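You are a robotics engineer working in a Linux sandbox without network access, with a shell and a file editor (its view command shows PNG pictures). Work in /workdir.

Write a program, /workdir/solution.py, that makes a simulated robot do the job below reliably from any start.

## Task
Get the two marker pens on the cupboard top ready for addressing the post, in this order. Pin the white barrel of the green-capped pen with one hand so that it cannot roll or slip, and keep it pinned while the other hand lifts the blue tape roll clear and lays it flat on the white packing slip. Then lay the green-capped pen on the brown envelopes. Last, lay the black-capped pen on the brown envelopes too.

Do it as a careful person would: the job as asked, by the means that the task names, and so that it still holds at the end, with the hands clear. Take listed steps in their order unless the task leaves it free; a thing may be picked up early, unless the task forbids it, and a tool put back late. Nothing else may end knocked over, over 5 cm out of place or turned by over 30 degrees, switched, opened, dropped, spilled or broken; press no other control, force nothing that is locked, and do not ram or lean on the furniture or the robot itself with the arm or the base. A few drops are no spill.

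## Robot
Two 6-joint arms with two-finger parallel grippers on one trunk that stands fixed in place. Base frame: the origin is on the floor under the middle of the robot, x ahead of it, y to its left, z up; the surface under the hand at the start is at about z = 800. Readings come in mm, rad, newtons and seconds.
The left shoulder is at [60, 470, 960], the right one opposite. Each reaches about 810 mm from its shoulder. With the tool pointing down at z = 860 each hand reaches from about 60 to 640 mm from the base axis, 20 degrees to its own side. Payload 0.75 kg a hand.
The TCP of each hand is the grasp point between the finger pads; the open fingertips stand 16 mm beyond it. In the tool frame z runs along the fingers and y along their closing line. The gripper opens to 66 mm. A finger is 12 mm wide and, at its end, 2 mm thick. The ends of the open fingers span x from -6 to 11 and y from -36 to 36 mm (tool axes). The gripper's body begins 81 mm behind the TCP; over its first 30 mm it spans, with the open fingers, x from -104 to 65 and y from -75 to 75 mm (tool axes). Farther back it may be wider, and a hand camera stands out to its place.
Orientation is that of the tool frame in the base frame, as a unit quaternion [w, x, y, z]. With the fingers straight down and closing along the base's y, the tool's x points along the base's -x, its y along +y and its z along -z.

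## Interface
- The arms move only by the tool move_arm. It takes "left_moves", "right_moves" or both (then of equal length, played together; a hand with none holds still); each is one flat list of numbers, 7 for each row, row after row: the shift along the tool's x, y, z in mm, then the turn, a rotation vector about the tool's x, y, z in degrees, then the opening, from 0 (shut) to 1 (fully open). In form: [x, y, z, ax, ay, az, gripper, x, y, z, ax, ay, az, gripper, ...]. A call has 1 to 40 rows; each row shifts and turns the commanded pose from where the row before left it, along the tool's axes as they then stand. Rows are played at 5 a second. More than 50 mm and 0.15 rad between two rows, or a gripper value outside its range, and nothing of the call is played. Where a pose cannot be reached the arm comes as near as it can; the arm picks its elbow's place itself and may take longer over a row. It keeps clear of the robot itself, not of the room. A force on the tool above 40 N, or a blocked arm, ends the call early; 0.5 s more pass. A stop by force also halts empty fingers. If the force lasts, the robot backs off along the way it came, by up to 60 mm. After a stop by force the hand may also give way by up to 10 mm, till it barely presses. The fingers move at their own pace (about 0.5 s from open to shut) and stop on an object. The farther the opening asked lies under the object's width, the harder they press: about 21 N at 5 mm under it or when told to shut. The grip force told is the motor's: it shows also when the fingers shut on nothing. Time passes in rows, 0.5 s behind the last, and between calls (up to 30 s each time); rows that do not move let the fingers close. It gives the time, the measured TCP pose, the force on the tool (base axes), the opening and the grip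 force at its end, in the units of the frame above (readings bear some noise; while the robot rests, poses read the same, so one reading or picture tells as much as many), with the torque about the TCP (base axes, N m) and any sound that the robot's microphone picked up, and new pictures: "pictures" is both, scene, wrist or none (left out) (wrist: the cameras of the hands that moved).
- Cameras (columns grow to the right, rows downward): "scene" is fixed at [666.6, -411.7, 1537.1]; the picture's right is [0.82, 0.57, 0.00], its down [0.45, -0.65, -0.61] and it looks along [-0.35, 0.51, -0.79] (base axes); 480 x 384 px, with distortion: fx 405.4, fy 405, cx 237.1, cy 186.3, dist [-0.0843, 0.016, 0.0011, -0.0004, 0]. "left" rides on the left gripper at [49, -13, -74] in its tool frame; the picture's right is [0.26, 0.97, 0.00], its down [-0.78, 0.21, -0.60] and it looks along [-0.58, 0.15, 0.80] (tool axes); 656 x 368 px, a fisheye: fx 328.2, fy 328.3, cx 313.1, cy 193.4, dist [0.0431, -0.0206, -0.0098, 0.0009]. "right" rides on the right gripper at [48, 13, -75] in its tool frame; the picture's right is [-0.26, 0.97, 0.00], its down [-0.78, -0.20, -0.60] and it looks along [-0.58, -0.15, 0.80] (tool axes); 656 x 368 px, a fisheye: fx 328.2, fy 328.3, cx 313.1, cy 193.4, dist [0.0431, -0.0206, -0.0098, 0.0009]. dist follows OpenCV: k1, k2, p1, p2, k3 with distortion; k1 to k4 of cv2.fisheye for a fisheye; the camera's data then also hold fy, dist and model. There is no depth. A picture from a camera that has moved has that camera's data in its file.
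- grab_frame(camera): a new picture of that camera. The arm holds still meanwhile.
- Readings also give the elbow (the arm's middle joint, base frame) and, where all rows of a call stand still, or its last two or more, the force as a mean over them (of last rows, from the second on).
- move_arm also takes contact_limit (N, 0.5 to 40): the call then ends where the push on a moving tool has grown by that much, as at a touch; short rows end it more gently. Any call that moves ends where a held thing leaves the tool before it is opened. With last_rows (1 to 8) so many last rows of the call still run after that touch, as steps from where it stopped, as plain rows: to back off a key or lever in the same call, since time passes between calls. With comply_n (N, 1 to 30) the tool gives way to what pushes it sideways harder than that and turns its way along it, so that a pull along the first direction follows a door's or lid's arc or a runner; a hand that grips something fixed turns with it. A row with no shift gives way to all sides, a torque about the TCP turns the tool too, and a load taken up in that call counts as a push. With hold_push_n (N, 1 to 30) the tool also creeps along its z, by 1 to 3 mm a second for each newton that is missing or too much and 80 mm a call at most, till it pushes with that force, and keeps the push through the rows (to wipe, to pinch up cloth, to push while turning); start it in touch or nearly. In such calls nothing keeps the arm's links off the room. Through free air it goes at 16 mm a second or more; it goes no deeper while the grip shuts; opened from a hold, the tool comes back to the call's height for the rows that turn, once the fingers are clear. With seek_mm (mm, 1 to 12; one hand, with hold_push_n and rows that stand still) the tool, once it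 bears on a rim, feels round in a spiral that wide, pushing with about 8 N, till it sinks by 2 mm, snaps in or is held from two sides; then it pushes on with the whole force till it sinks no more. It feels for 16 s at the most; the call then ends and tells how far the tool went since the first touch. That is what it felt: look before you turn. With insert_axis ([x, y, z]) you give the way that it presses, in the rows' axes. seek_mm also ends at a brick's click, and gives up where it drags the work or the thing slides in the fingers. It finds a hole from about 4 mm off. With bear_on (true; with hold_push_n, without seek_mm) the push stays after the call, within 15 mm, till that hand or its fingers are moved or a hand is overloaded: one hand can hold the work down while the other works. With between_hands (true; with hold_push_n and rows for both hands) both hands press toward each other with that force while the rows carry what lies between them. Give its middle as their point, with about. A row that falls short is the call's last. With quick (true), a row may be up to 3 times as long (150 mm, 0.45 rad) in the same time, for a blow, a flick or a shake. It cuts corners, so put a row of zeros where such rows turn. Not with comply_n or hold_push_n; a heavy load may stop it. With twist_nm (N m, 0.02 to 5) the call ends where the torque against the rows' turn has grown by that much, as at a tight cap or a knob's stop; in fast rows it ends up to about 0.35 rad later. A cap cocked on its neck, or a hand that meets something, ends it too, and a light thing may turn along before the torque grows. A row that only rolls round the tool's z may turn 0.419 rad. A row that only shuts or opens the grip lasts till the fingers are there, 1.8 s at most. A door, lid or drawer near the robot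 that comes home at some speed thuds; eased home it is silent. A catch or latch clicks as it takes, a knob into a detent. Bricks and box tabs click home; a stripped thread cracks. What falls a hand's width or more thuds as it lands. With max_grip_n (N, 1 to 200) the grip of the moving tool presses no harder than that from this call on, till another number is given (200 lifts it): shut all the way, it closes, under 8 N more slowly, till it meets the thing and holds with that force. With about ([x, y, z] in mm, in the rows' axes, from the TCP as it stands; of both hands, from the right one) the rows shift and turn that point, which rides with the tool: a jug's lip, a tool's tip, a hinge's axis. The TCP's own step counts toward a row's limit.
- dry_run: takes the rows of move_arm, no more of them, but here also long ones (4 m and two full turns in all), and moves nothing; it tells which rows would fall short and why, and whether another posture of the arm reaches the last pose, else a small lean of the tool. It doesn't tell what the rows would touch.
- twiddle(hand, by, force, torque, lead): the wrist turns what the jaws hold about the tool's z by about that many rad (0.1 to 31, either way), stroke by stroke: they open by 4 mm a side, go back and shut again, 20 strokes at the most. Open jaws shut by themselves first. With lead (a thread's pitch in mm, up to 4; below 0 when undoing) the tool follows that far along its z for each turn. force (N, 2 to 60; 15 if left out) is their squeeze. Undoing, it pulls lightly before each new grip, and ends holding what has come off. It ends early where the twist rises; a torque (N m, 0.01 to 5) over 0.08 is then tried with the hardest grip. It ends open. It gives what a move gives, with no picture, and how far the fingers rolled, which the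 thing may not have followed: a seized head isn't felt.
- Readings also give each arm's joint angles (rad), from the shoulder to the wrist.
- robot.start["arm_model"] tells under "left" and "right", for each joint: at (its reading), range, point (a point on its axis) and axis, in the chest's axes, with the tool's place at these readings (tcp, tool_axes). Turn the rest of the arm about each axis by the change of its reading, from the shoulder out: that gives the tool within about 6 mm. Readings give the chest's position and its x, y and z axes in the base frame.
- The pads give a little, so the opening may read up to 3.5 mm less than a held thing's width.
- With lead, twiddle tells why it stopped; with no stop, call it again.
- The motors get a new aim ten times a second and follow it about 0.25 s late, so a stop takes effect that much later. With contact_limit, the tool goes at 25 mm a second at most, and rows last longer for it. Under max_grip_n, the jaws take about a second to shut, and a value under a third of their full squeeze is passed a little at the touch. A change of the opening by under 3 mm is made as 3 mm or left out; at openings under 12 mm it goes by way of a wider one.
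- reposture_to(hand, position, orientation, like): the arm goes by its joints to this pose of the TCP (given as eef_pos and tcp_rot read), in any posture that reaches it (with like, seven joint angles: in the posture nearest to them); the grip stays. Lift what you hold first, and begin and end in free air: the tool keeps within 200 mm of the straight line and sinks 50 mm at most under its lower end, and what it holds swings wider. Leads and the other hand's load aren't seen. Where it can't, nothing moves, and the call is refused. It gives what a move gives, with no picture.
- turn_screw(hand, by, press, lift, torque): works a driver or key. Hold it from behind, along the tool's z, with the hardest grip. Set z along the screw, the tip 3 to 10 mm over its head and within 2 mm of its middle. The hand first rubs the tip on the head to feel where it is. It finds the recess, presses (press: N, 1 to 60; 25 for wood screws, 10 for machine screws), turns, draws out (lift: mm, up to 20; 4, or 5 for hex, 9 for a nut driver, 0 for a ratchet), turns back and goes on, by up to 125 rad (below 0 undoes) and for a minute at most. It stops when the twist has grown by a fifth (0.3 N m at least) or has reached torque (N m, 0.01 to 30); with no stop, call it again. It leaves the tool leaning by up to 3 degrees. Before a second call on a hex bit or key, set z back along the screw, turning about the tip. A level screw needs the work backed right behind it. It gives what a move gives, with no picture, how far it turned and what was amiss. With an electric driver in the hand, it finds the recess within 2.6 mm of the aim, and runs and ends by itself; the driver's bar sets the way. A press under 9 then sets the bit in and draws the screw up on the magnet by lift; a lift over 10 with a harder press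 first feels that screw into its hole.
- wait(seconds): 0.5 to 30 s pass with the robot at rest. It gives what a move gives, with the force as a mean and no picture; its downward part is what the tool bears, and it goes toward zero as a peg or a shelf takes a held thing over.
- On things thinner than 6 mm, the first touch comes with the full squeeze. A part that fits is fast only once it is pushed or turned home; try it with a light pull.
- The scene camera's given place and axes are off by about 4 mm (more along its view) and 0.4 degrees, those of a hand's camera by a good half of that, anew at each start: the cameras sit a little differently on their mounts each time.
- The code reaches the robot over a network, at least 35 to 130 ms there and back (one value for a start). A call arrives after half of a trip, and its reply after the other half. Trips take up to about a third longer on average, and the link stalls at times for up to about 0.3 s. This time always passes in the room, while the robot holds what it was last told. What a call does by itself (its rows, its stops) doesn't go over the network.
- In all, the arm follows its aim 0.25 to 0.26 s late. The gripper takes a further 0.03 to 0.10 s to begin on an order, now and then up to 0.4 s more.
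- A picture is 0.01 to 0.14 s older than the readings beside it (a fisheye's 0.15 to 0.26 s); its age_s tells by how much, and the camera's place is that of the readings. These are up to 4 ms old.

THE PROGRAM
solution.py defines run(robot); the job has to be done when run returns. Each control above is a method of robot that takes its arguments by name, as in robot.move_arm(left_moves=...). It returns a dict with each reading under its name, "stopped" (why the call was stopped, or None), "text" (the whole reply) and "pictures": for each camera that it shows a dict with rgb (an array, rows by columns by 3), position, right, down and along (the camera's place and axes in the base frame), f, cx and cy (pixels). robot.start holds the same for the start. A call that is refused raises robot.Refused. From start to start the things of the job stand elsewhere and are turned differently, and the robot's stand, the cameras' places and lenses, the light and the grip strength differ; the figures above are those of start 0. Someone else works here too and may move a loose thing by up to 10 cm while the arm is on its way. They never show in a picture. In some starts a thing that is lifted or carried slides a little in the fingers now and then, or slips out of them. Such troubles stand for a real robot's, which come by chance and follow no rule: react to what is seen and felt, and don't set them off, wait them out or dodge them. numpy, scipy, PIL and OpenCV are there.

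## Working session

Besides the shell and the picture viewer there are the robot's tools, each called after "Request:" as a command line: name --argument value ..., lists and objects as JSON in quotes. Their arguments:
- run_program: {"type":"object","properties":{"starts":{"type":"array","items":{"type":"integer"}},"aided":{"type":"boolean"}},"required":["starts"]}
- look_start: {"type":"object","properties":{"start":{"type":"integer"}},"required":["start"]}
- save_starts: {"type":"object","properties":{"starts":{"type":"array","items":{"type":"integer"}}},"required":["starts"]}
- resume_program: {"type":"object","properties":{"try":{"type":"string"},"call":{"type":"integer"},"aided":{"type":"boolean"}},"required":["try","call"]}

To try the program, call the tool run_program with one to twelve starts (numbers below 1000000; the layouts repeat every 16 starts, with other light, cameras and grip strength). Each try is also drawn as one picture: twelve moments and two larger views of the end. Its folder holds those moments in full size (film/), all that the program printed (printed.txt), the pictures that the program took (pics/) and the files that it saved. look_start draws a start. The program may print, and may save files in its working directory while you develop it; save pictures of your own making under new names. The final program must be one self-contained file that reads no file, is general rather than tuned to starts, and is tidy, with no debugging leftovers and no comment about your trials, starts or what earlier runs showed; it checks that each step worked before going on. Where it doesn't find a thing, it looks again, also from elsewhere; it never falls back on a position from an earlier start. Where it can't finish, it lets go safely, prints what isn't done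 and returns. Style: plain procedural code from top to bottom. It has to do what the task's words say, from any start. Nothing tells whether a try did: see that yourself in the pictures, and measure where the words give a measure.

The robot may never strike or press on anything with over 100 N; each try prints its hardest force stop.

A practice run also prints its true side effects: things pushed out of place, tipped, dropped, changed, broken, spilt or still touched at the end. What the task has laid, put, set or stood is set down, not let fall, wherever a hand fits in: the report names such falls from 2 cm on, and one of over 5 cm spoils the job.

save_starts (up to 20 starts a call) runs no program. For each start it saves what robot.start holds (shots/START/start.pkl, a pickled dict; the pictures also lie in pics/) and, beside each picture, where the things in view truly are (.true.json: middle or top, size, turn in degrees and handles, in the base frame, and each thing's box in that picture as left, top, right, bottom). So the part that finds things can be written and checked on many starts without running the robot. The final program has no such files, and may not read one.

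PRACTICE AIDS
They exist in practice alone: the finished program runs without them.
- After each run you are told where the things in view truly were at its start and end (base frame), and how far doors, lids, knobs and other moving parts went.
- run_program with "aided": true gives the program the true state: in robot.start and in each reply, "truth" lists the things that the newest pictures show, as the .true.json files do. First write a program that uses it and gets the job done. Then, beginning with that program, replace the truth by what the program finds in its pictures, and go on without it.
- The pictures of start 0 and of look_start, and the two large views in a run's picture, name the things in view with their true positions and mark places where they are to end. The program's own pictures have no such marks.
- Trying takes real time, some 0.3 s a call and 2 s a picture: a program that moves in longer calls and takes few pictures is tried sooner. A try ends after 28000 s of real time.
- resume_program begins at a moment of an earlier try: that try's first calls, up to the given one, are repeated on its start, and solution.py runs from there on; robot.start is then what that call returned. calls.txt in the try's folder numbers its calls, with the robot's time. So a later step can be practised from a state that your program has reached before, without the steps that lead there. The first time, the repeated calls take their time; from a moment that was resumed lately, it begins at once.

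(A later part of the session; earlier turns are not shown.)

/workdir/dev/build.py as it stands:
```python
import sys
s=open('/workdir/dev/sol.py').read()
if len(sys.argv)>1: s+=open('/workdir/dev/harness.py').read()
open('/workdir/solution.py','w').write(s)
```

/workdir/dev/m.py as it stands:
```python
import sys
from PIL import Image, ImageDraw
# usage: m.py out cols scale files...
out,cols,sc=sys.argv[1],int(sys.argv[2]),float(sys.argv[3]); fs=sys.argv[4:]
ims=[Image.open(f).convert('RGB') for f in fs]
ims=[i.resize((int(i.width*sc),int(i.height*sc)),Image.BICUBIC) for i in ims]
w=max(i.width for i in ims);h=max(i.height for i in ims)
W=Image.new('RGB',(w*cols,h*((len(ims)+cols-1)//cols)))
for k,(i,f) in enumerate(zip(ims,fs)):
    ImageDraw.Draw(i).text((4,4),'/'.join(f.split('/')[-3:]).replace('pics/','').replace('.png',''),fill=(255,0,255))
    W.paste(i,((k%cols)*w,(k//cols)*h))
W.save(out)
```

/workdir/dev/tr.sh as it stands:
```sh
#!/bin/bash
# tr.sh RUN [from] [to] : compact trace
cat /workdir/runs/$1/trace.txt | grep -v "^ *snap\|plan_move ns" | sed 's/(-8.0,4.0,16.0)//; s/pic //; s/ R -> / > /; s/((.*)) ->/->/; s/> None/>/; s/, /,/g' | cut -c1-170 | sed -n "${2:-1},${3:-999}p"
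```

Request:
run_program --starts '[5008,5009,5010,5011,5012,5013,5014,5015,5016,5017,5018,5019]'

```text
start 5008: the program ran to its end; ended at 419 s after 300 calls; force stops 0; side effects: none; picture: runs/027_start5008/film.png
truly, at the start (base frame, mm): marker pen middle [400.0, 39.0, 809.0], turned 90.0 degrees; masking tape middle [401.0, 98.0, 822.0], turned -89.0 degrees; packing slip middle [554.0, 229.0, 800.0], turned 1.0 degrees; bundle of envelopes middle [429.0, -128.0, 807.0], turned -7.0 degrees; marker pen middle [619.0, -43.0, 809.0], turned 101.0 degrees; sponge middle [440.0, -300.0, 816.0]; packing tape roll middle [720.0, 356.0, 872.0], turned -90.0 degrees; packing tape roll middle [720.0, 356.0, 824.0], turned -90.0 degrees; left packing cupboard door middle [307.0, 393.0, 640.0], turned to 0.0 degrees (shut 0.0, open 108.0); right packing cupboard door middle [307.0, -153.0, 640.0], turned to 0.0 degrees (shut 0.0, open 108.0); packing tape roll middle [720.0, 468.0, 872.0], turned -90.0 degrees; packing tape roll middle [720.0, 468.0, 824.0], turned -90.0 degrees
truly, at the end (base frame, mm): marker pen middle [413.0, -132.0, 823.0], turned -8.0 degrees; masking tape middle [556.0, 236.0, 813.0], turned -60.0 degrees; packing slip middle [554.0, 229.0, 800.0], turned 1.0 degrees; bundle of envelopes middle [427.0, -131.0, 807.0], turned -7.0 degrees; marker pen middle [423.0, -99.0, 822.0], turned -6.0 degrees; sponge middle [440.0, -300.0, 816.0]; right packing cupboard door middle [307.0, -153.0, 640.0], turned to 0.0 degrees (shut 0.0, open 108.0); left packing cupboard door middle [307.0, 393.0, 640.0], turned to 0.0 degrees (shut 0.0, open 108.0)
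truly, parts that move: left packing cupboard door turns from 0 (shut) to 108 (open) degrees: 0 at the start, 0 to 0 on the way, 0 at the end; right packing cupboard door turns from 0 (shut) to 108 (open) degrees: 0 at the start, 0 to 0 on the way, 0 at the end; spray bottle trigger turns from 0 (shut) to 20 (open) degrees: -0 at the start, -0 to -0 on the way, -0 at the end
All done.

start 5009: the program ran to its end; ended at 444 s after 329 calls; force stops 0; side effects: none; picture: runs/027_start5009/film.png
truly, at the start (base frame, mm): marker pen middle [450.0, 89.0, 809.0], turned 90.0 degrees; masking tape middle [451.0, 148.0, 822.0], turned -89.0 degrees; packing slip middle [557.0, 381.0, 800.0], turned 127.0 degrees; bundle of envelopes middle [510.0, -100.0, 807.0], turned 0.0 degrees; marker pen middle [602.0, 55.0, 809.0], turned -91.0 degrees; sponge middle [490.0, -250.0, 816.0]; right packing cupboard door middle [357.0, -103.0, 640.0], turned to 0.0 degrees (shut 0.0, open 108.0); packing tape roll middle [770.0, 406.0, 872.0], turned -90.0 degrees; packing tape roll middle [770.0, 406.0, 824.0], turned -90.0 degrees; packing tape roll middle [770.0, 518.0, 872.0], turned -90.0 degrees; left packing cupboard door middle [357.0, 443.0, 640.0], turned to 0.0 degrees (shut 0.0, open 108.0); spray bottle trigger middle [730.0, -253.0, 1025.0], turned to -0.0 degrees (shut 0.0, open 20.0); packing tape roll middle [770.0, 518.0, 824.0], turned -90.0 degrees
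truly, at the end (base frame, mm): marker pen middle [497.0, -112.0, 823.0], turned -2.0 degrees; masking tape middle [553.0, 385.0, 813.0], turned -59.0 degrees; packing slip middle [557.0, 381.0, 800.0], turned 127.0 degrees; bundle of envelopes middle [511.0, -100.0, 807.0], turned 0.0 degrees; marker pen middle [506.0, -60.0, 823.0], turned -177.0 degrees; sponge middle [490.0, -250.0, 816.0]; right packing cupboard door middle [357.0, -103.0, 640.0], turned to 0.0 degrees (shut 0.0, open 108.0)
truly, parts that move: right packing cupboard door turns from 0 (shut) to 108 (open) degrees: 0 at the start, 0 to 0 on the way, 0 at the end; left packing cupboard door turns from 0 (shut) to 108 (open) degrees: 0 at the start, 0 to 0 on the way, 0 at the end; spray bottle trigger turns from 0 (shut) to 20 (open) degrees: -0 at the start, -0 to -0 on the way, -0 at the end
The tape roll slipped out of the fingers.
All done.

start 5010: the program ran to its end; ended at 396 s after 287 calls; force stops 0; side effects: none; picture: runs/027_start5010/film.png
truly, at the start (base frame, mm): marker pen middle [400.0, 39.0, 809.0], turned 90.0 degrees; masking tape middle [401.0, 98.0, 822.0], turned -89.0 degrees; packing slip middle [476.0, 228.0, 800.0], turned -49.0 degrees; bundle of envelopes middle [445.0, -166.0, 807.0], turned 2.0 degrees; marker pen middle [604.0, 99.0, 809.0], turned -98.0 degrees; sponge middle [440.0, -300.0, 816.0]; right packing cupboard door middle [307.0, -153.0, 640.0], turned to 0.0 degrees (shut 0.0, open 108.0)
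truly, at the end (base frame, mm): marker pen middle [439.0, -189.0, 823.0], turned 8.0 degrees; masking tape middle [477.0, 232.0, 813.0], turned -82.0 degrees; packing slip middle [476.0, 228.0, 800.0], turned -49.0 degrees; bundle of envelopes middle [445.0, -166.0, 807.0], turned 2.0 degrees; marker pen middle [440.0, -148.0, 823.0], turned 3.0 degrees; sponge middle [440.0, -300.0, 816.0]; right packing cupboard door middle [307.0, -153.0, 640.0], turned to 0.0 degrees (shut 0.0, open 108.0); left packing cupboard door middle [307.0, 393.0, 640.0], turned to 0.0 degrees (shut 0.0, open 108.0)
truly, parts that move: right packing cupboard door turns from 0 (shut) to 108 (open) degrees: 0 at the start, 0 to 0 on the way, 0 at the end; left packing cupboard door turns from 0 (shut) to 108 (open) degrees: 0 at the start, 0 to 0 on the way, 0 at the end; spray bottle trigger turns from 0 (shut) to 20 (open) degrees: -0 at the start, -0 to -0 on the way, -0 at the end
All done.

start 5011: the program ran to its end; ended at 434 s after 303 calls; force stops 0; side effects: none; picture: runs/027_start5011/film.png
truly, at the start (base frame, mm): marker pen middle [400.0, 39.0, 809.0], turned 90.0 degrees; masking tape middle [400.0, 98.0, 823.0], turned -90.0 degrees; packing slip middle [432.0, 218.0, 800.0], turned -31.0 degrees; bundle of envelopes middle [456.0, -165.0, 807.0], turned 3.0 degrees; marker pen middle [573.0, 52.0, 809.0], turned -7.0 degrees; sponge middle [440.0, -300.0, 816.0]; right packing cupboard door middle [307.0, -153.0, 640.0], turned to 0.0 degrees (shut 0.0, open 108.0); spray bottle trigger middle [680.0, -303.0, 1025.0], turned to -0.0 degrees (shut 0.0, open 20.0); spray bottle middle [680.0, -340.0, 935.0], turned -90.0 degrees
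truly, at the end (base frame, mm): marker pen middle [449.0, -203.0, 823.0], turned 8.0 degrees; masking tape middle [429.0, 223.0, 813.0], turned -77.0 degrees; packing slip middle [432.0, 218.0, 800.0], turned -30.0 degrees; bundle of envelopes middle [456.0, -166.0, 807.0], turned 3.0 degrees; marker pen middle [465.0, -152.0, 823.0], turned 5.0 degrees; sponge middle [440.0, -300.0, 816.0]; right packing cupboard door middle [307.0, -153.0, 640.0], turned to 0.0 degrees (shut 0.0, open 108.0); left packing cupboard door middle [307.0, 393.0, 640.0], turned to 0.0 degrees (shut 0.0, open 108.0)
truly, parts that move: right packing cupboard door turns from 0 (shut) to 108 (open) degrees: 0 at the start, 0 to 0 on the way, 0 at the end; spray bottle trigger turns from 0 (shut) to 20 (open) degrees: -0 at the start, -0 to -0 on the way, -0 at the end; left packing cupboard door turns from 0 (shut) to 108 (open) degrees: 0 at the start, 0 to 0 on the way, 0 at the end
All done.

start 5012: the program ran to its end; ended at 393 s after 300 calls; force stops 0; side effects: none; picture: runs/027_start5012/film.png
truly, at the start (base frame, mm): marker pen middle [400.0, 39.0, 809.0], turned 90.0 degrees; masking tape middle [401.0, 98.0, 822.0], turned -89.0 degrees; packing slip middle [462.0, 258.0, 800.0], turned 117.0 degrees; bundle of envelopes middle [472.0, -137.0, 807.0], turned 24.0 degrees; marker pen middle [591.0, 105.0, 809.0], turned -150.0 degrees; sponge middle [440.0, -300.0, 816.0]; right packing cupboard door middle [307.0, -153.0, 640.0], turned to 0.0 degrees (shut 0.0, open 108.0); spray bottle trigger middle [680.0, -303.0, 1025.0], turned to -0.0 degrees (shut 0.0, open 20.0); left packing cupboard door middle [307.0, 393.0, 640.0],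 turned to 0.0 degrees (shut 0.0, open 108.0); packing tape roll middle [720.0, 356.0, 872.0], turned -90.0 degrees; spray bottle middle [680.0, -340.0, 935.0], turned -90.0 degrees; packing tape roll middle [720.0, 356.0, 824.0], turned -90.0 degrees
truly, at the end (base frame, mm): marker pen middle [482.0, -162.0, 823.0], turned 21.0 degrees; masking tape middle [459.0, 264.0, 813.0], turned -92.0 degrees; packing slip middle [462.0, 258.0, 800.0], turned 117.0 degrees; bundle of envelopes middle [472.0, -137.0, 807.0], turned 24.0 degrees; marker pen middle [463.0, -115.0, 823.0], turned -154.0 degrees; sponge middle [440.0, -300.0, 816.0]; right packing cupboard door middle [307.0, -153.0, 640.0], turned to 0.0 degrees (shut 0.0, open 108.0); left packing cupboard door middle [307.0, 393.0, 640.0], turned to 0.0 degrees (shut 0.0, open 108.0)
truly, parts that move: right packing cupboard door turns from 0 (shut) to 108 (open) degrees: 0 at the start, 0 to 0 on the way, 0 at the end; spray bottle trigger turns from 0 (shut) to 20 (open) degrees: -0 at the start, -0 to -0 on the way, -0 at the end; left packing cupboard door turns from 0 (shut) to 108 (open) degrees: 0 at the start, 0 to 0 on the way, 0 at the end
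All done.

start 5013: the program ran to its end; ended at 304 s after 234 calls; force stops 0; side effects: none; picture: runs/027_start5013/film.png
truly, at the start (base frame, mm): marker pen middle [400.0, -11.0, 809.0], turned 90.0 degrees; masking tape middle [401.0, 48.0, 822.0], turned -89.0 degrees; packing slip middle [528.0, 159.0, 800.0], turned -152.0 degrees; bundle of envelopes middle [434.0, -186.0, 807.0], turned 172.0 degrees; marker pen middle [584.0, -59.0, 809.0], turned -162.0 degrees; sponge middle [440.0, -350.0, 816.0]; spray bottle trigger middle [680.0, -353.0, 1025.0], turned to -0.0 degrees (shut 0.0, open 20.0); right packing cupboard door middle [307.0, -203.0, 640.0], turned to 0.0 degrees (shut 0.0, open 108.0)
truly, at the end (base frame, mm): marker pen middle [431.0, -206.0, 823.0], turned 172.0 degrees; masking tape middle [530.0, 164.0, 813.0], turned -62.0 degrees; packing slip middle [528.0, 159.0, 800.0], turned -152.0 degrees; bundle of envelopes middle [434.0, -186.0, 807.0], turned 172.0 degrees; marker pen middle [431.0, -153.0, 823.0], turned 172.0 degrees; sponge middle [440.0, -350.0, 816.0]; right packing cupboard door middle [307.0, -203.0, 640.0], turned to 0.0 degrees (shut 0.0, open 108.0); left packing cupboard door middle [307.0, 343.0, 640.0], turned to 0.0 degrees (shut 0.0, open 108.0)
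truly, parts that move: spray bottle trigger turns from 0 (shut) to 20 (open) degrees: -0 at the start, -0 to -0 on the way, -0 at the end; right packing cupboard door turns from 0 (shut) to 108 (open) degrees: 0 at the start, 0 to 0 on the way, 0 at the end; left packing cupboard door turns from 0 (shut) to 108 (open) degrees: 0 at the start, 0 to 0 on the way, 0 at the end
All done.

start 5014: the program ran to its end; ended at 343 s after 249 calls; force stops 0; side effects: none; picture: runs/027_start5014/film.png
truly, at the start (base frame, mm): marker pen middle [400.0, -11.0, 809.0], turned 90.0 degrees; masking tape middle [401.0, 48.0, 822.0], turned -89.0 degrees; packing slip middle [566.0, 275.0, 800.0], turned 83.0 degrees; bundle of envelopes middle [485.0, -188.0, 807.0], turned 177.0 degrees; marker pen middle [544.0, -44.0, 809.0], turned -116.0 degrees; sponge middle [440.0, -350.0, 816.0]; right packing cupboard door middle [307.0, -203.0, 640.0], turned to 0.0 degrees (shut 0.0, open 108.0); spray bottle trigger middle [680.0, -353.0, 1025.0], turned to -0.0 degrees (shut 0.0, open 20.0); left packing cupboard door middle [307.0, 343.0, 640.0], turned to 0.0 degrees (shut 0.0, open 108.0); packing tape roll middle [720.0, 306.0, 872.0], turned -90.0 degrees
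truly, at the end (base frame, mm): marker pen middle [478.0, -216.0, 823.0], turned -8.0 degrees; masking tape middle [564.0, 273.0, 813.0], turned -44.0 degrees; packing slip middle [566.0, 275.0, 800.0], turned 83.0 degrees; bundle of envelopes middle [484.0, -190.0, 807.0], turned 178.0 degrees; marker pen middle [490.0, -175.0, 823.0], turned 176.0 degrees; sponge middle [440.0, -350.0, 816.0]; right packing cupboard door middle [307.0, -203.0, 640.0], turned to 0.0 degrees (shut 0.0, open 108.0); left packing cupboard door middle [307.0, 343.0, 640.0], turned to 0.0 degrees (shut 0.0, open 108.0)
truly, parts that move: right packing cupboard door turns from 0 (shut) to 108 (open) degrees: 0 at the start, 0 to 0 on the way, 0 at the end; spray bottle trigger turns from 0 (shut) to 20 (open) degrees: -0 at the start, -0 to -0 on the way, -0 at the end; left packing cupboard door turns from 0 (shut) to 108 (open) degrees: 0 at the start, 0 to 0 on the way, 0 at the end
All done.

start 5015: the program ran to its end; ended at 451 s after 326 calls; force stops 0; side effects: none; picture: runs/027_start5015/film.png
truly, at the start (base frame, mm): marker pen middle [400.0, 39.0, 809.0], turned 90.0 degrees; masking tape middle [401.0, 98.0, 822.0], turned -89.0 degrees; packing slip middle [568.0, 284.0, 800.0], turned 74.0 degrees; bundle of envelopes middle [506.0, -128.0, 807.0], turned 174.0 degrees; marker pen middle [549.0, 60.0, 809.0], turned -111.0 degrees; sponge middle [440.0, -300.0, 816.0]; right packing cupboard door middle [307.0, -153.0, 640.0], turned to 0.0 degrees (shut 0.0, open 108.0); spray bottle trigger middle [680.0, -303.0, 1025.0], turned to -0.0 degrees (shut 0.0, open 20.0); spray bottle middle [680.0, -340.0, 935.0], turned -90.0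 degrees
truly, at the end (base frame, mm): marker pen middle [502.0, -156.0, 823.0], turned -4.0 degrees; masking tape middle [567.0, 290.0, 813.0], turned 6.0 degrees; packing slip middle [567.0, 284.0, 800.0], turned 74.0 degrees; bundle of envelopes middle [508.0, -128.0, 807.0], turned 175.0 degrees; marker pen middle [514.0, -114.0, 823.0], turned 172.0 degrees; sponge middle [440.0, -300.0, 816.0]; right packing cupboard door middle [307.0, -153.0, 640.0], turned to 0.0 degrees (shut 0.0, open 108.0); left packing cupboard door middle [307.0, 393.0, 640.0], turned to 0.0 degrees (shut 0.0, open 108.0)
truly, parts that move: right packing cupboard door turns from 0 (shut) to 108 (open) degrees: 0 at the start, 0 to 0 on the way, 0 at the end; spray bottle trigger turns from 0 (shut) to 20 (open) degrees: -0 at the start, -0 to -0 on the way, -0 at the end; left packing cupboard door turns from 0 (shut) to 108 (open) degrees: 0 at the start, 0 to 0 on the way, 0 at the end
All done.

start 5016: the program ran to its end; ended at 410 s after 292 calls; force stops 0; side effects: none; picture: runs/027_start5016/film.png
truly, at the start (base frame, mm): marker pen middle [400.0, 39.0, 809.0], turned 90.0 degrees; masking tape middle [401.0, 98.0, 822.0], turned -89.0 degrees; packing slip middle [533.0, 216.0, 800.0], turned 46.0 degrees; bundle of envelopes middle [436.0, -144.0, 807.0], turned 180.0 degrees; marker pen middle [600.0, -5.0, 809.0], turned 149.0 degrees; sponge middle [440.0, -300.0, 816.0]; right packing cupboard door middle [307.0, -153.0, 640.0], turned to 0.0 degrees (shut 0.0, open 108.0); spray bottle trigger middle [680.0, -303.0, 1025.0], turned to -0.0 degrees (shut 0.0, open 20.0); spray bottle middle [680.0, -340.0, 935.0], turned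 -90.0 degrees
truly, at the end (base frame, mm): marker pen middle [431.0, -161.0, 823.0], turned -3.0 degrees; masking tape middle [534.0, 219.0, 813.0], turned -56.0 degrees; packing slip middle [533.0, 216.0, 800.0], turned 46.0 degrees; bundle of envelopes middle [436.0, -144.0, 807.0], turned 180.0 degrees; marker pen middle [439.0, -114.0, 823.0], turned -179.0 degrees; sponge middle [440.0, -300.0, 816.0]; right packing cupboard door middle [307.0, -153.0, 640.0], turned to 0.0 degrees (shut 0.0, open 108.0); left packing cupboard door middle [307.0, 393.0, 640.0], turned to 0.0 degrees (shut 0.0, open 108.0)
truly, parts that move: right packing cupboard door turns from 0 (shut) to 108 (open) degrees: 0 at the start, 0 to 0 on the way, 0 at the end; spray bottle trigger turns from 0 (shut) to 20 (open) degrees: -0 at the start, -0 to -0 on the way, -0 at the end; left packing cupboard door turns from 0 (shut) to 108 (open) degrees: 0 at the start, 0 to 0 on the way, 0 at the end
All done.

start 5017: the program ran to its end; ended at 316 s after 234 calls; force stops 0; side effects: none; picture: runs/027_start5017/film.png
truly, at the start (base frame, mm): marker pen middle [450.0, -111.0, 809.0], turned 90.0 degrees; masking tape middle [451.0, -52.0, 822.0], turned -89.0 degrees; packing slip middle [463.0, 152.0, 800.0], turned -20.0 degrees; bundle of envelopes middle [500.0, -291.0, 807.0], turned -169.0 degrees; marker pen middle [707.0, -172.0, 809.0], turned -21.0 degrees; sponge middle [490.0, -450.0, 816.0]; left packing cupboard door middle [357.0, 243.0, 640.0], turned to 0.0 degrees (shut 0.0, open 108.0); right packing cupboard door middle [357.0, -303.0, 640.0], turned to 0.0 degrees (shut 0.0, open 108.0); spray bottle trigger middle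 [730.0, -453.0, 1025.0], turned to -0.0 degrees (shut 0.0, open 20.0)
truly, at the end (base frame, mm): marker pen middle [488.0, -311.0, 823.0], turned 10.0 degrees; masking tape middle [456.0, 148.0, 813.0], turned -96.0 degrees; packing slip middle [463.0, 152.0, 800.0], turned -20.0 degrees; bundle of envelopes middle [499.0, -291.0, 807.0], turned -169.0 degrees; marker pen middle [472.0, -268.0, 823.0], turned 16.0 degrees; left packing cupboard door middle [357.0, 243.0, 640.0], turned to 0.0 degrees (shut 0.0, open 108.0); right packing cupboard door middle [357.0, -303.0, 640.0], turned to 0.0 degrees (shut 0.0, open 108.0); sponge middle [490.0, -450.0, 816.0]
truly, parts that move: left packing cupboard door turns from 0 (shut) to 108 (open) degrees: 0 at the start, 0 to 0 on the way, 0 at the end; right packing cupboard door turns from 0 (shut) to 108 (open) degrees: 0 at the start, 0 to 0 on the way, 0 at the end; spray bottle trigger turns from 0 (shut) to 20 (open) degrees: -0 at the start, -0 to -0 on the way, -0 at the end
All done.

start 5018: the program ran to its end; ended at 343 s after 259 calls; force stops 0; side effects: none; picture: runs/027_start5018/film.png
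truly, at the start (base frame, mm): marker pen middle [450.0, -111.0, 809.0], turned 90.0 degrees; masking tape middle [451.0, -52.0, 822.0], turned -89.0 degrees; packing slip middle [553.0, 216.0, 800.0], turned 107.0 degrees; bundle of envelopes middle [499.0, -303.0, 807.0], turned -171.0 degrees; marker pen middle [679.0, -133.0, 809.0], turned 51.0 degrees; sponge middle [490.0, -450.0, 816.0]; right packing cupboard door middle [357.0, -303.0, 640.0], turned to 0.0 degrees (shut 0.0, open 108.0); left packing cupboard door middle [357.0, 243.0, 640.0], turned to 0.0 degrees (shut 0.0, open 108.0); spray bottle trigger middle [730.0, -453.0, 1025.0], turned to -0.0 degrees (shut 0.0, open 20.0)
truly, at the end (base frame, mm): marker pen middle [490.0, -324.0, 823.0], turned 7.0 degrees; masking tape middle [551.0, 223.0, 813.0], turned -77.0 degrees; packing slip middle [553.0, 216.0, 800.0], turned 107.0 degrees; bundle of envelopes middle [493.0, -300.0, 807.0], turned -170.0 degrees; marker pen middle [476.0, -279.0, 823.0], turned 13.0 degrees; left packing cupboard door middle [357.0, 243.0, 640.0], turned to 0.0 degrees (shut 0.0, open 108.0); sponge middle [490.0, -450.0, 816.0]; right packing cupboard door middle [357.0, -303.0, 640.0], turned to 0.0 degrees (shut 0.0, open 108.0)
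truly, parts that move: right packing cupboard door turns from 0 (shut) to 108 (open) degrees: 0 at the start, 0 to 0 on the way, 0 at the end; left packing cupboard door turns from 0 (shut) to 108 (open) degrees: 0 at the start, 0 to 0 on the way, 0 at the end; spray bottle trigger turns from 0 (shut) to 20 (open) degrees: -0 at the start, -0 to -0 on the way, -0 at the end
The tape roll slipped out of the fingers.
All done.

start 5019: the program ran to its end; ended at 402 s after 296 calls; force stops 0; side effects: none; picture: runs/027_start5019/film.png
truly, at the start (base frame, mm): marker pen middle [400.0, -11.0, 809.0], turned 90.0 degrees; masking tape middle [401.0, 48.0, 822.0], turned -89.0 degrees; packing slip middle [521.0, 252.0, 800.0], turned 67.0 degrees; bundle of envelopes middle [536.0, -141.0, 807.0], turned -108.0 degrees; marker pen middle [534.0, 60.0, 809.0], turned -63.0 degrees; sponge middle [440.0, -350.0, 816.0]; right packing cupboard door middle [307.0, -203.0, 640.0], turned to 0.0 degrees (shut 0.0, open 108.0); left packing cupboard door middle [307.0, 343.0, 640.0], turned to 0.0 degrees (shut 0.0, open 108.0); spray bottle trigger middle [680.0, -353.0, 1025.0], turned to -0.0 degrees (shut 0.0, open 20.0)
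truly, at the end (base frame, mm): marker pen middle [514.0, -133.0, 823.0], turned 73.0 degrees; masking tape middle [522.0, 255.0, 813.0], turned -74.0 degrees; packing slip middle [520.0, 252.0, 800.0], turned 67.0 degrees; bundle of envelopes middle [536.0, -141.0, 807.0], turned -108.0 degrees; marker pen middle [550.0, -146.0, 823.0], turned -107.0 degrees; sponge middle [440.0, -350.0, 816.0]; right packing cupboard door middle [307.0, -203.0, 640.0], turned to 0.0 degrees (shut 0.0, open 108.0); left packing cupboard door middle [307.0, 343.0, 640.0], turned to 0.0 degrees (shut 0.0, open 108.0)
truly, parts that move: right packing cupboard door turns from 0 (shut) to 108 (open) degrees: 0 at the start, 0 to 0 on the way, 0 at the end; left packing cupboard door turns from 0 (shut) to 108 (open) degrees: 0 at the start, 0 to 0 on the way, 0 at the end; spray bottle trigger turns from 0 (shut) to 20 (open) degrees: -0 at the start, -0 to -0 on the way, -0 at the end
All done.
```

```bash
cd /workdir; for s in 5008 5015; do echo $s $(ls runs/027_start$s/pics | grep png | sed 's/.png//; s/_scene/s/; s/_right/R/; s/_left/L/' | tr '\n' ' '); done; P=runs/027_start5008/pics; python dev/m.py dev/v.png 4 0.5 $(ls $P/*_right.png $P/*_left.png | sort | tail -12)
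```

```text
5008 000L 000R 000s 005s 006s 007s 008s 009s 014R 024R 050L 058L 079s 103L 108s 109s 124s 125s 129R 134R 143R 148R 153R 160R 194s 216R 222R 227R 259s 278R 283R 288R 334R 338s
5015 000L 000R 000s 005s 006s 007s 008s 009s 014R 025R 049L 060L 082s 105L 110s 111s 126s 127s 131R 137R 144R 177s 199R 206R 214L 221L 226L 231L 237L 244L 302R 308R 340s 362R 366s
```

View /workdir/dev/v.png

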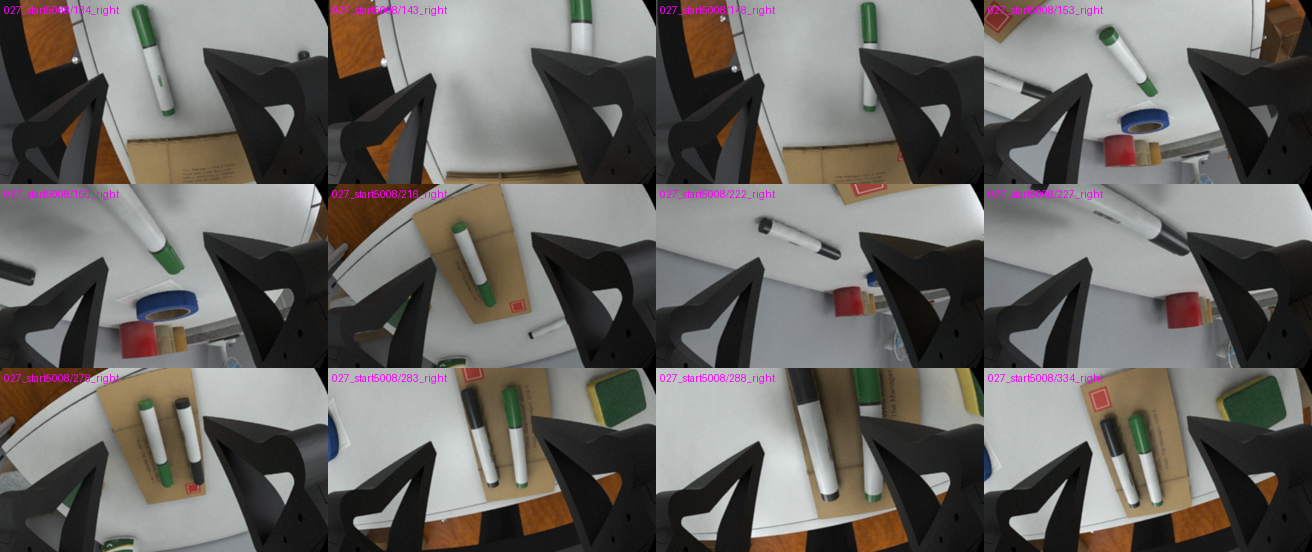

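```bash
cd /workdir/dev; python build.py debug
```

```text
(no output)
```

Request:
resume_program --try "026_start4016" --call 1

```text
start 4016: the program ran to its end; ended at 333 s after 248 calls; force stops 0; side effects: none; picture: runs/028_start4016/film.png
truly, at the start (base frame, mm): marker pen middle [400.0, 39.0, 809.0], turned 90.0 degrees; masking tape middle [401.0, 98.0, 822.0], turned -89.0 degrees; packing slip middle [554.0, 229.0, 800.0], turned 1.0 degrees; bundle of envelopes middle [429.0, -128.0, 807.0], turned -7.0 degrees; marker pen middle [619.0, -43.0, 809.0], turned 101.0 degrees; sponge middle [440.0, -300.0, 816.0]; right packing cupboard door middle [307.0, -153.0, 640.0], turned to 0.0 degrees (shut 0.0, open 108.0); spray bottle trigger middle [680.0, -303.0, 1025.0], turned to -0.0 degrees (shut 0.0, open 20.0); spray bottle middle [680.0, -340.0, 935.0], turned -90.0 degrees; packing tape roll middle [720.0, 356.0, 872.0], turned -90.0 degrees
truly, at the end (base frame, mm): marker pen middle [425.0, -129.0, 824.0], turned -10.0 degrees; masking tape middle [545.0, 230.0, 813.0], turned -56.0 degrees; packing slip middle [554.0, 229.0, 800.0], turned 2.0 degrees; bundle of envelopes middle [429.0, -128.0, 807.0], turned -7.0 degrees; marker pen middle [431.0, -89.0, 823.0], turned -4.0 degrees; sponge middle [440.0, -300.0, 816.0]; right packing cupboard door middle [307.0, -153.0, 640.0], turned to 0.0 degrees (shut 0.0, open 108.0); left packing cupboard door middle [307.0, 393.0, 640.0], turned to 0.0 degrees (shut 0.0, open 108.0)
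truly, parts that move: right packing cupboard door turns from 0 (shut) to 108 (open) degrees: 0 at the start, 0 to 0 on the way, 0 at the end; spray bottle trigger turns from 0 (shut) to 20 (open) degrees: -0 at the start, -0 to -0 on the way, -0 at the end; left packing cupboard door turns from 0 (shut) to 108 (open) degrees: 0 at the start, 0 to 0 on the way, 0 at the end
All done.
```

```bash
cd /workdir/dev; python build.py; cd ..; dev/tr.sh 028_start4016 | awk '/^measure_env/{f=1} f' | grep -v "plan_move\|travel\|^ *search green\|^ *search black" | cut -c1-135 | head -62
```

```text
measure_envelopes  {
 has_moved envelopes {
  search envelopes [426,-114,807] 12.0 yaws=[3,3,3,3,3] -> <[426,-114,807] y172 s0.75> 
  search envelopes [433,-115,807] 130.0 (0.0) doubted=() -> <[427,-115,807] y172 s0.75> 
 } has_moved -> False 
 search envelopes [433,-115,807] 170.0  doubted=() -> <[419,-123,799] y176 s0.80> 
 calibrate <[433,-115,807] y172 s0.75> <[419,-123,807] y176 s0.80> -> 
} measure_envelopes -> 
lay_pen green {
 take green [right off0 turn0 pitch20 slant[0,0] <[422,-140,823] y172>] {
  fit green <[398,42,813] y96 s0.91> -> <[398,46,812] y95 a0.87> 
  creep right [399,40,849] > True @[398.0,38.7,849.3] [95,20,0] F[-11,-14,0] w65.4 t153 #119
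   fit green <[406,66,819] y95 s0.04> -> <[407,75,811] y94 a-0.77> 
  confirm right green -> False 
  find green [398,46,809] {
  } find -> 
 } take -> False 
 take green [right off-15 turn180 pitch-30 slant[0,0] <[422,-140,823] y352>] {
  fit green <[464,93,825] y80 s0.78> -> <[464,90,823] y78 a0.85> 
  creep right [460,71,850] > True @[458.7,71.8,851.3] [258,-30,0] F[-10,-11,3] w65.4 t180 #139
   fit green <[466,102,809] y78 s0.64> -> <[466,94,810] y79 a0.74> 
  confirm right green -> True 
  creep right [463,76,838] > True @[462.8,76.6,838.6] [259,-30,0] F[-22,-26,0] w45.6 t182 #142
  press_down right 2 -> 821.3 @[464.9,77.3,821.3] [259,-30,0] F[0,-1,8] w45.9 t191 #144
  creep right [463,76,842] > True @[461.3,75.9,839.0] [259,-30,0] F[5,8,-6] w45.6 t197 #150
  creep right [463,76,826] > True @[462.4,74.7,825.3] [259,-30,0] F[-22,-24,2] w45.6 t202 #155
  grip right 0 -> @[463.0,74.8,825.2] [258,-30,0] F[0,0,2] w15.6 t203 #156
 } take -> True 
 bring green [right off-15 turn180 pitch-30 slant[0,0] <[422,-140,823] y352>] envelopes {
  creep right [463,75,871] > True @[461.8,75.5,868.1] [259,-30,-1] F[-5,-5,-7] w15.6 t210 #163
  carry right [404,-138,871] > True @[403.2,-138.3,878.7] [172,-30,0] F[9,14,-3] w15.6 t217 #167
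  has_moved envelopes {
   search envelopes [426,-114,807] 12.0 yaws=[3,3,3,3,3] -> <[426,-114,807] y172 s0.73> 
   search envelopes [426,-119,807] 130.0 (0.0) doubted=() -> <[426,-115,807] y172 s0.73> 
  } has_moved -> False 
  creep right [404,-138,848] > True @[404.7,-134.2,849.0] [172,-30,-1] F[-4,-4,4] w15.6 t223 #174
  press_down right 2 -> 835.5 @[406.0,-133.5,835.5] [172,-30,-1] F[0,2,7] w15.6 t232 #176
  grip right 32.0 -> @[405.1,-134.6,834.9] [172,-30,0] F[3,4,0] w31.5 t235 #178
  creep right [406,-134,866] > True @[406.2,-134.3,863.0] [172,-30,-1] F[0,-1,-9] w31.5 t239 #183
 } bring -> True 
 check_envelopes right green {
  search envelopes [426,-119,807] 170.0  doubted=() -> <[420,-125,799] y176 s0.75> 
  fit green <[416,-124,825] y352 s0.95> -> <[419,-127,817] y354 a0.81> 
 } check_envelopes -> 
 rests_on_envelopes green -> True 
} lay_pen -> 
lay_pen black {
 take black [right off0 turn180 pitch-39 slant[-30,6] <[421,-98,823] y356>] {
  fit black <[606,-63,825] y96 s0.92> -> <[618,-52,814] y100 a0.52> 
  creep right [615,-58,851] > True @[614.7,-56.7,850.9] [250,-39,6] F[6,4,5] w65.4 t262 #196
   fit black <[612,-50,819] y100 s0.60> -> <[616,-51,811] y102 a0.54> 
  confirm right black -> True 
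  creep right [613,-57,839] > True @[612.2,-58.9,838.4] [252,-38,6] F[-27,-15,3] w59.4 t264 #198
  press_down right 2 -> 824.5 @[614.6,-57.9,824.5] [252,-39,6] F[11,5,8] w59.7 t273 #200
  creep right [613,-57,842] > True @[612.5,-55.8,841.1] [252,-39,6] F[4,4,-8] w59.4 t278 #206
  creep right [613,-57,826] > True @[613.8,-58.7,824.6] [252,-39,6] F[-25,-15,4] w59.7 t284 #212
  grip right 0 -> @[613.3,-57.9,822.8] [252,-39,6] F[-24,-13,2] w15.6 t286 #213
 } take -> True 
 bring black [right off0 turn180 pitch-39 slant[-30,6] <[421,-98,823] y356>] envelopes {
  creep right [613,-58,869] > True @[613.8,-57.3,868.2] [252,-39,6] F[22,13,-4] w15.6 t293 #221
  carry right [415,-98,869] > True @[415.2,-98.4,880.8] [176,-39,0] F[9,15,-6] w15.6 t300 #225
  has_moved envelopes {
```

```bash
cd /workdir; cmp dev/sol.py solution.py && echo plain
```

```text
plain
```

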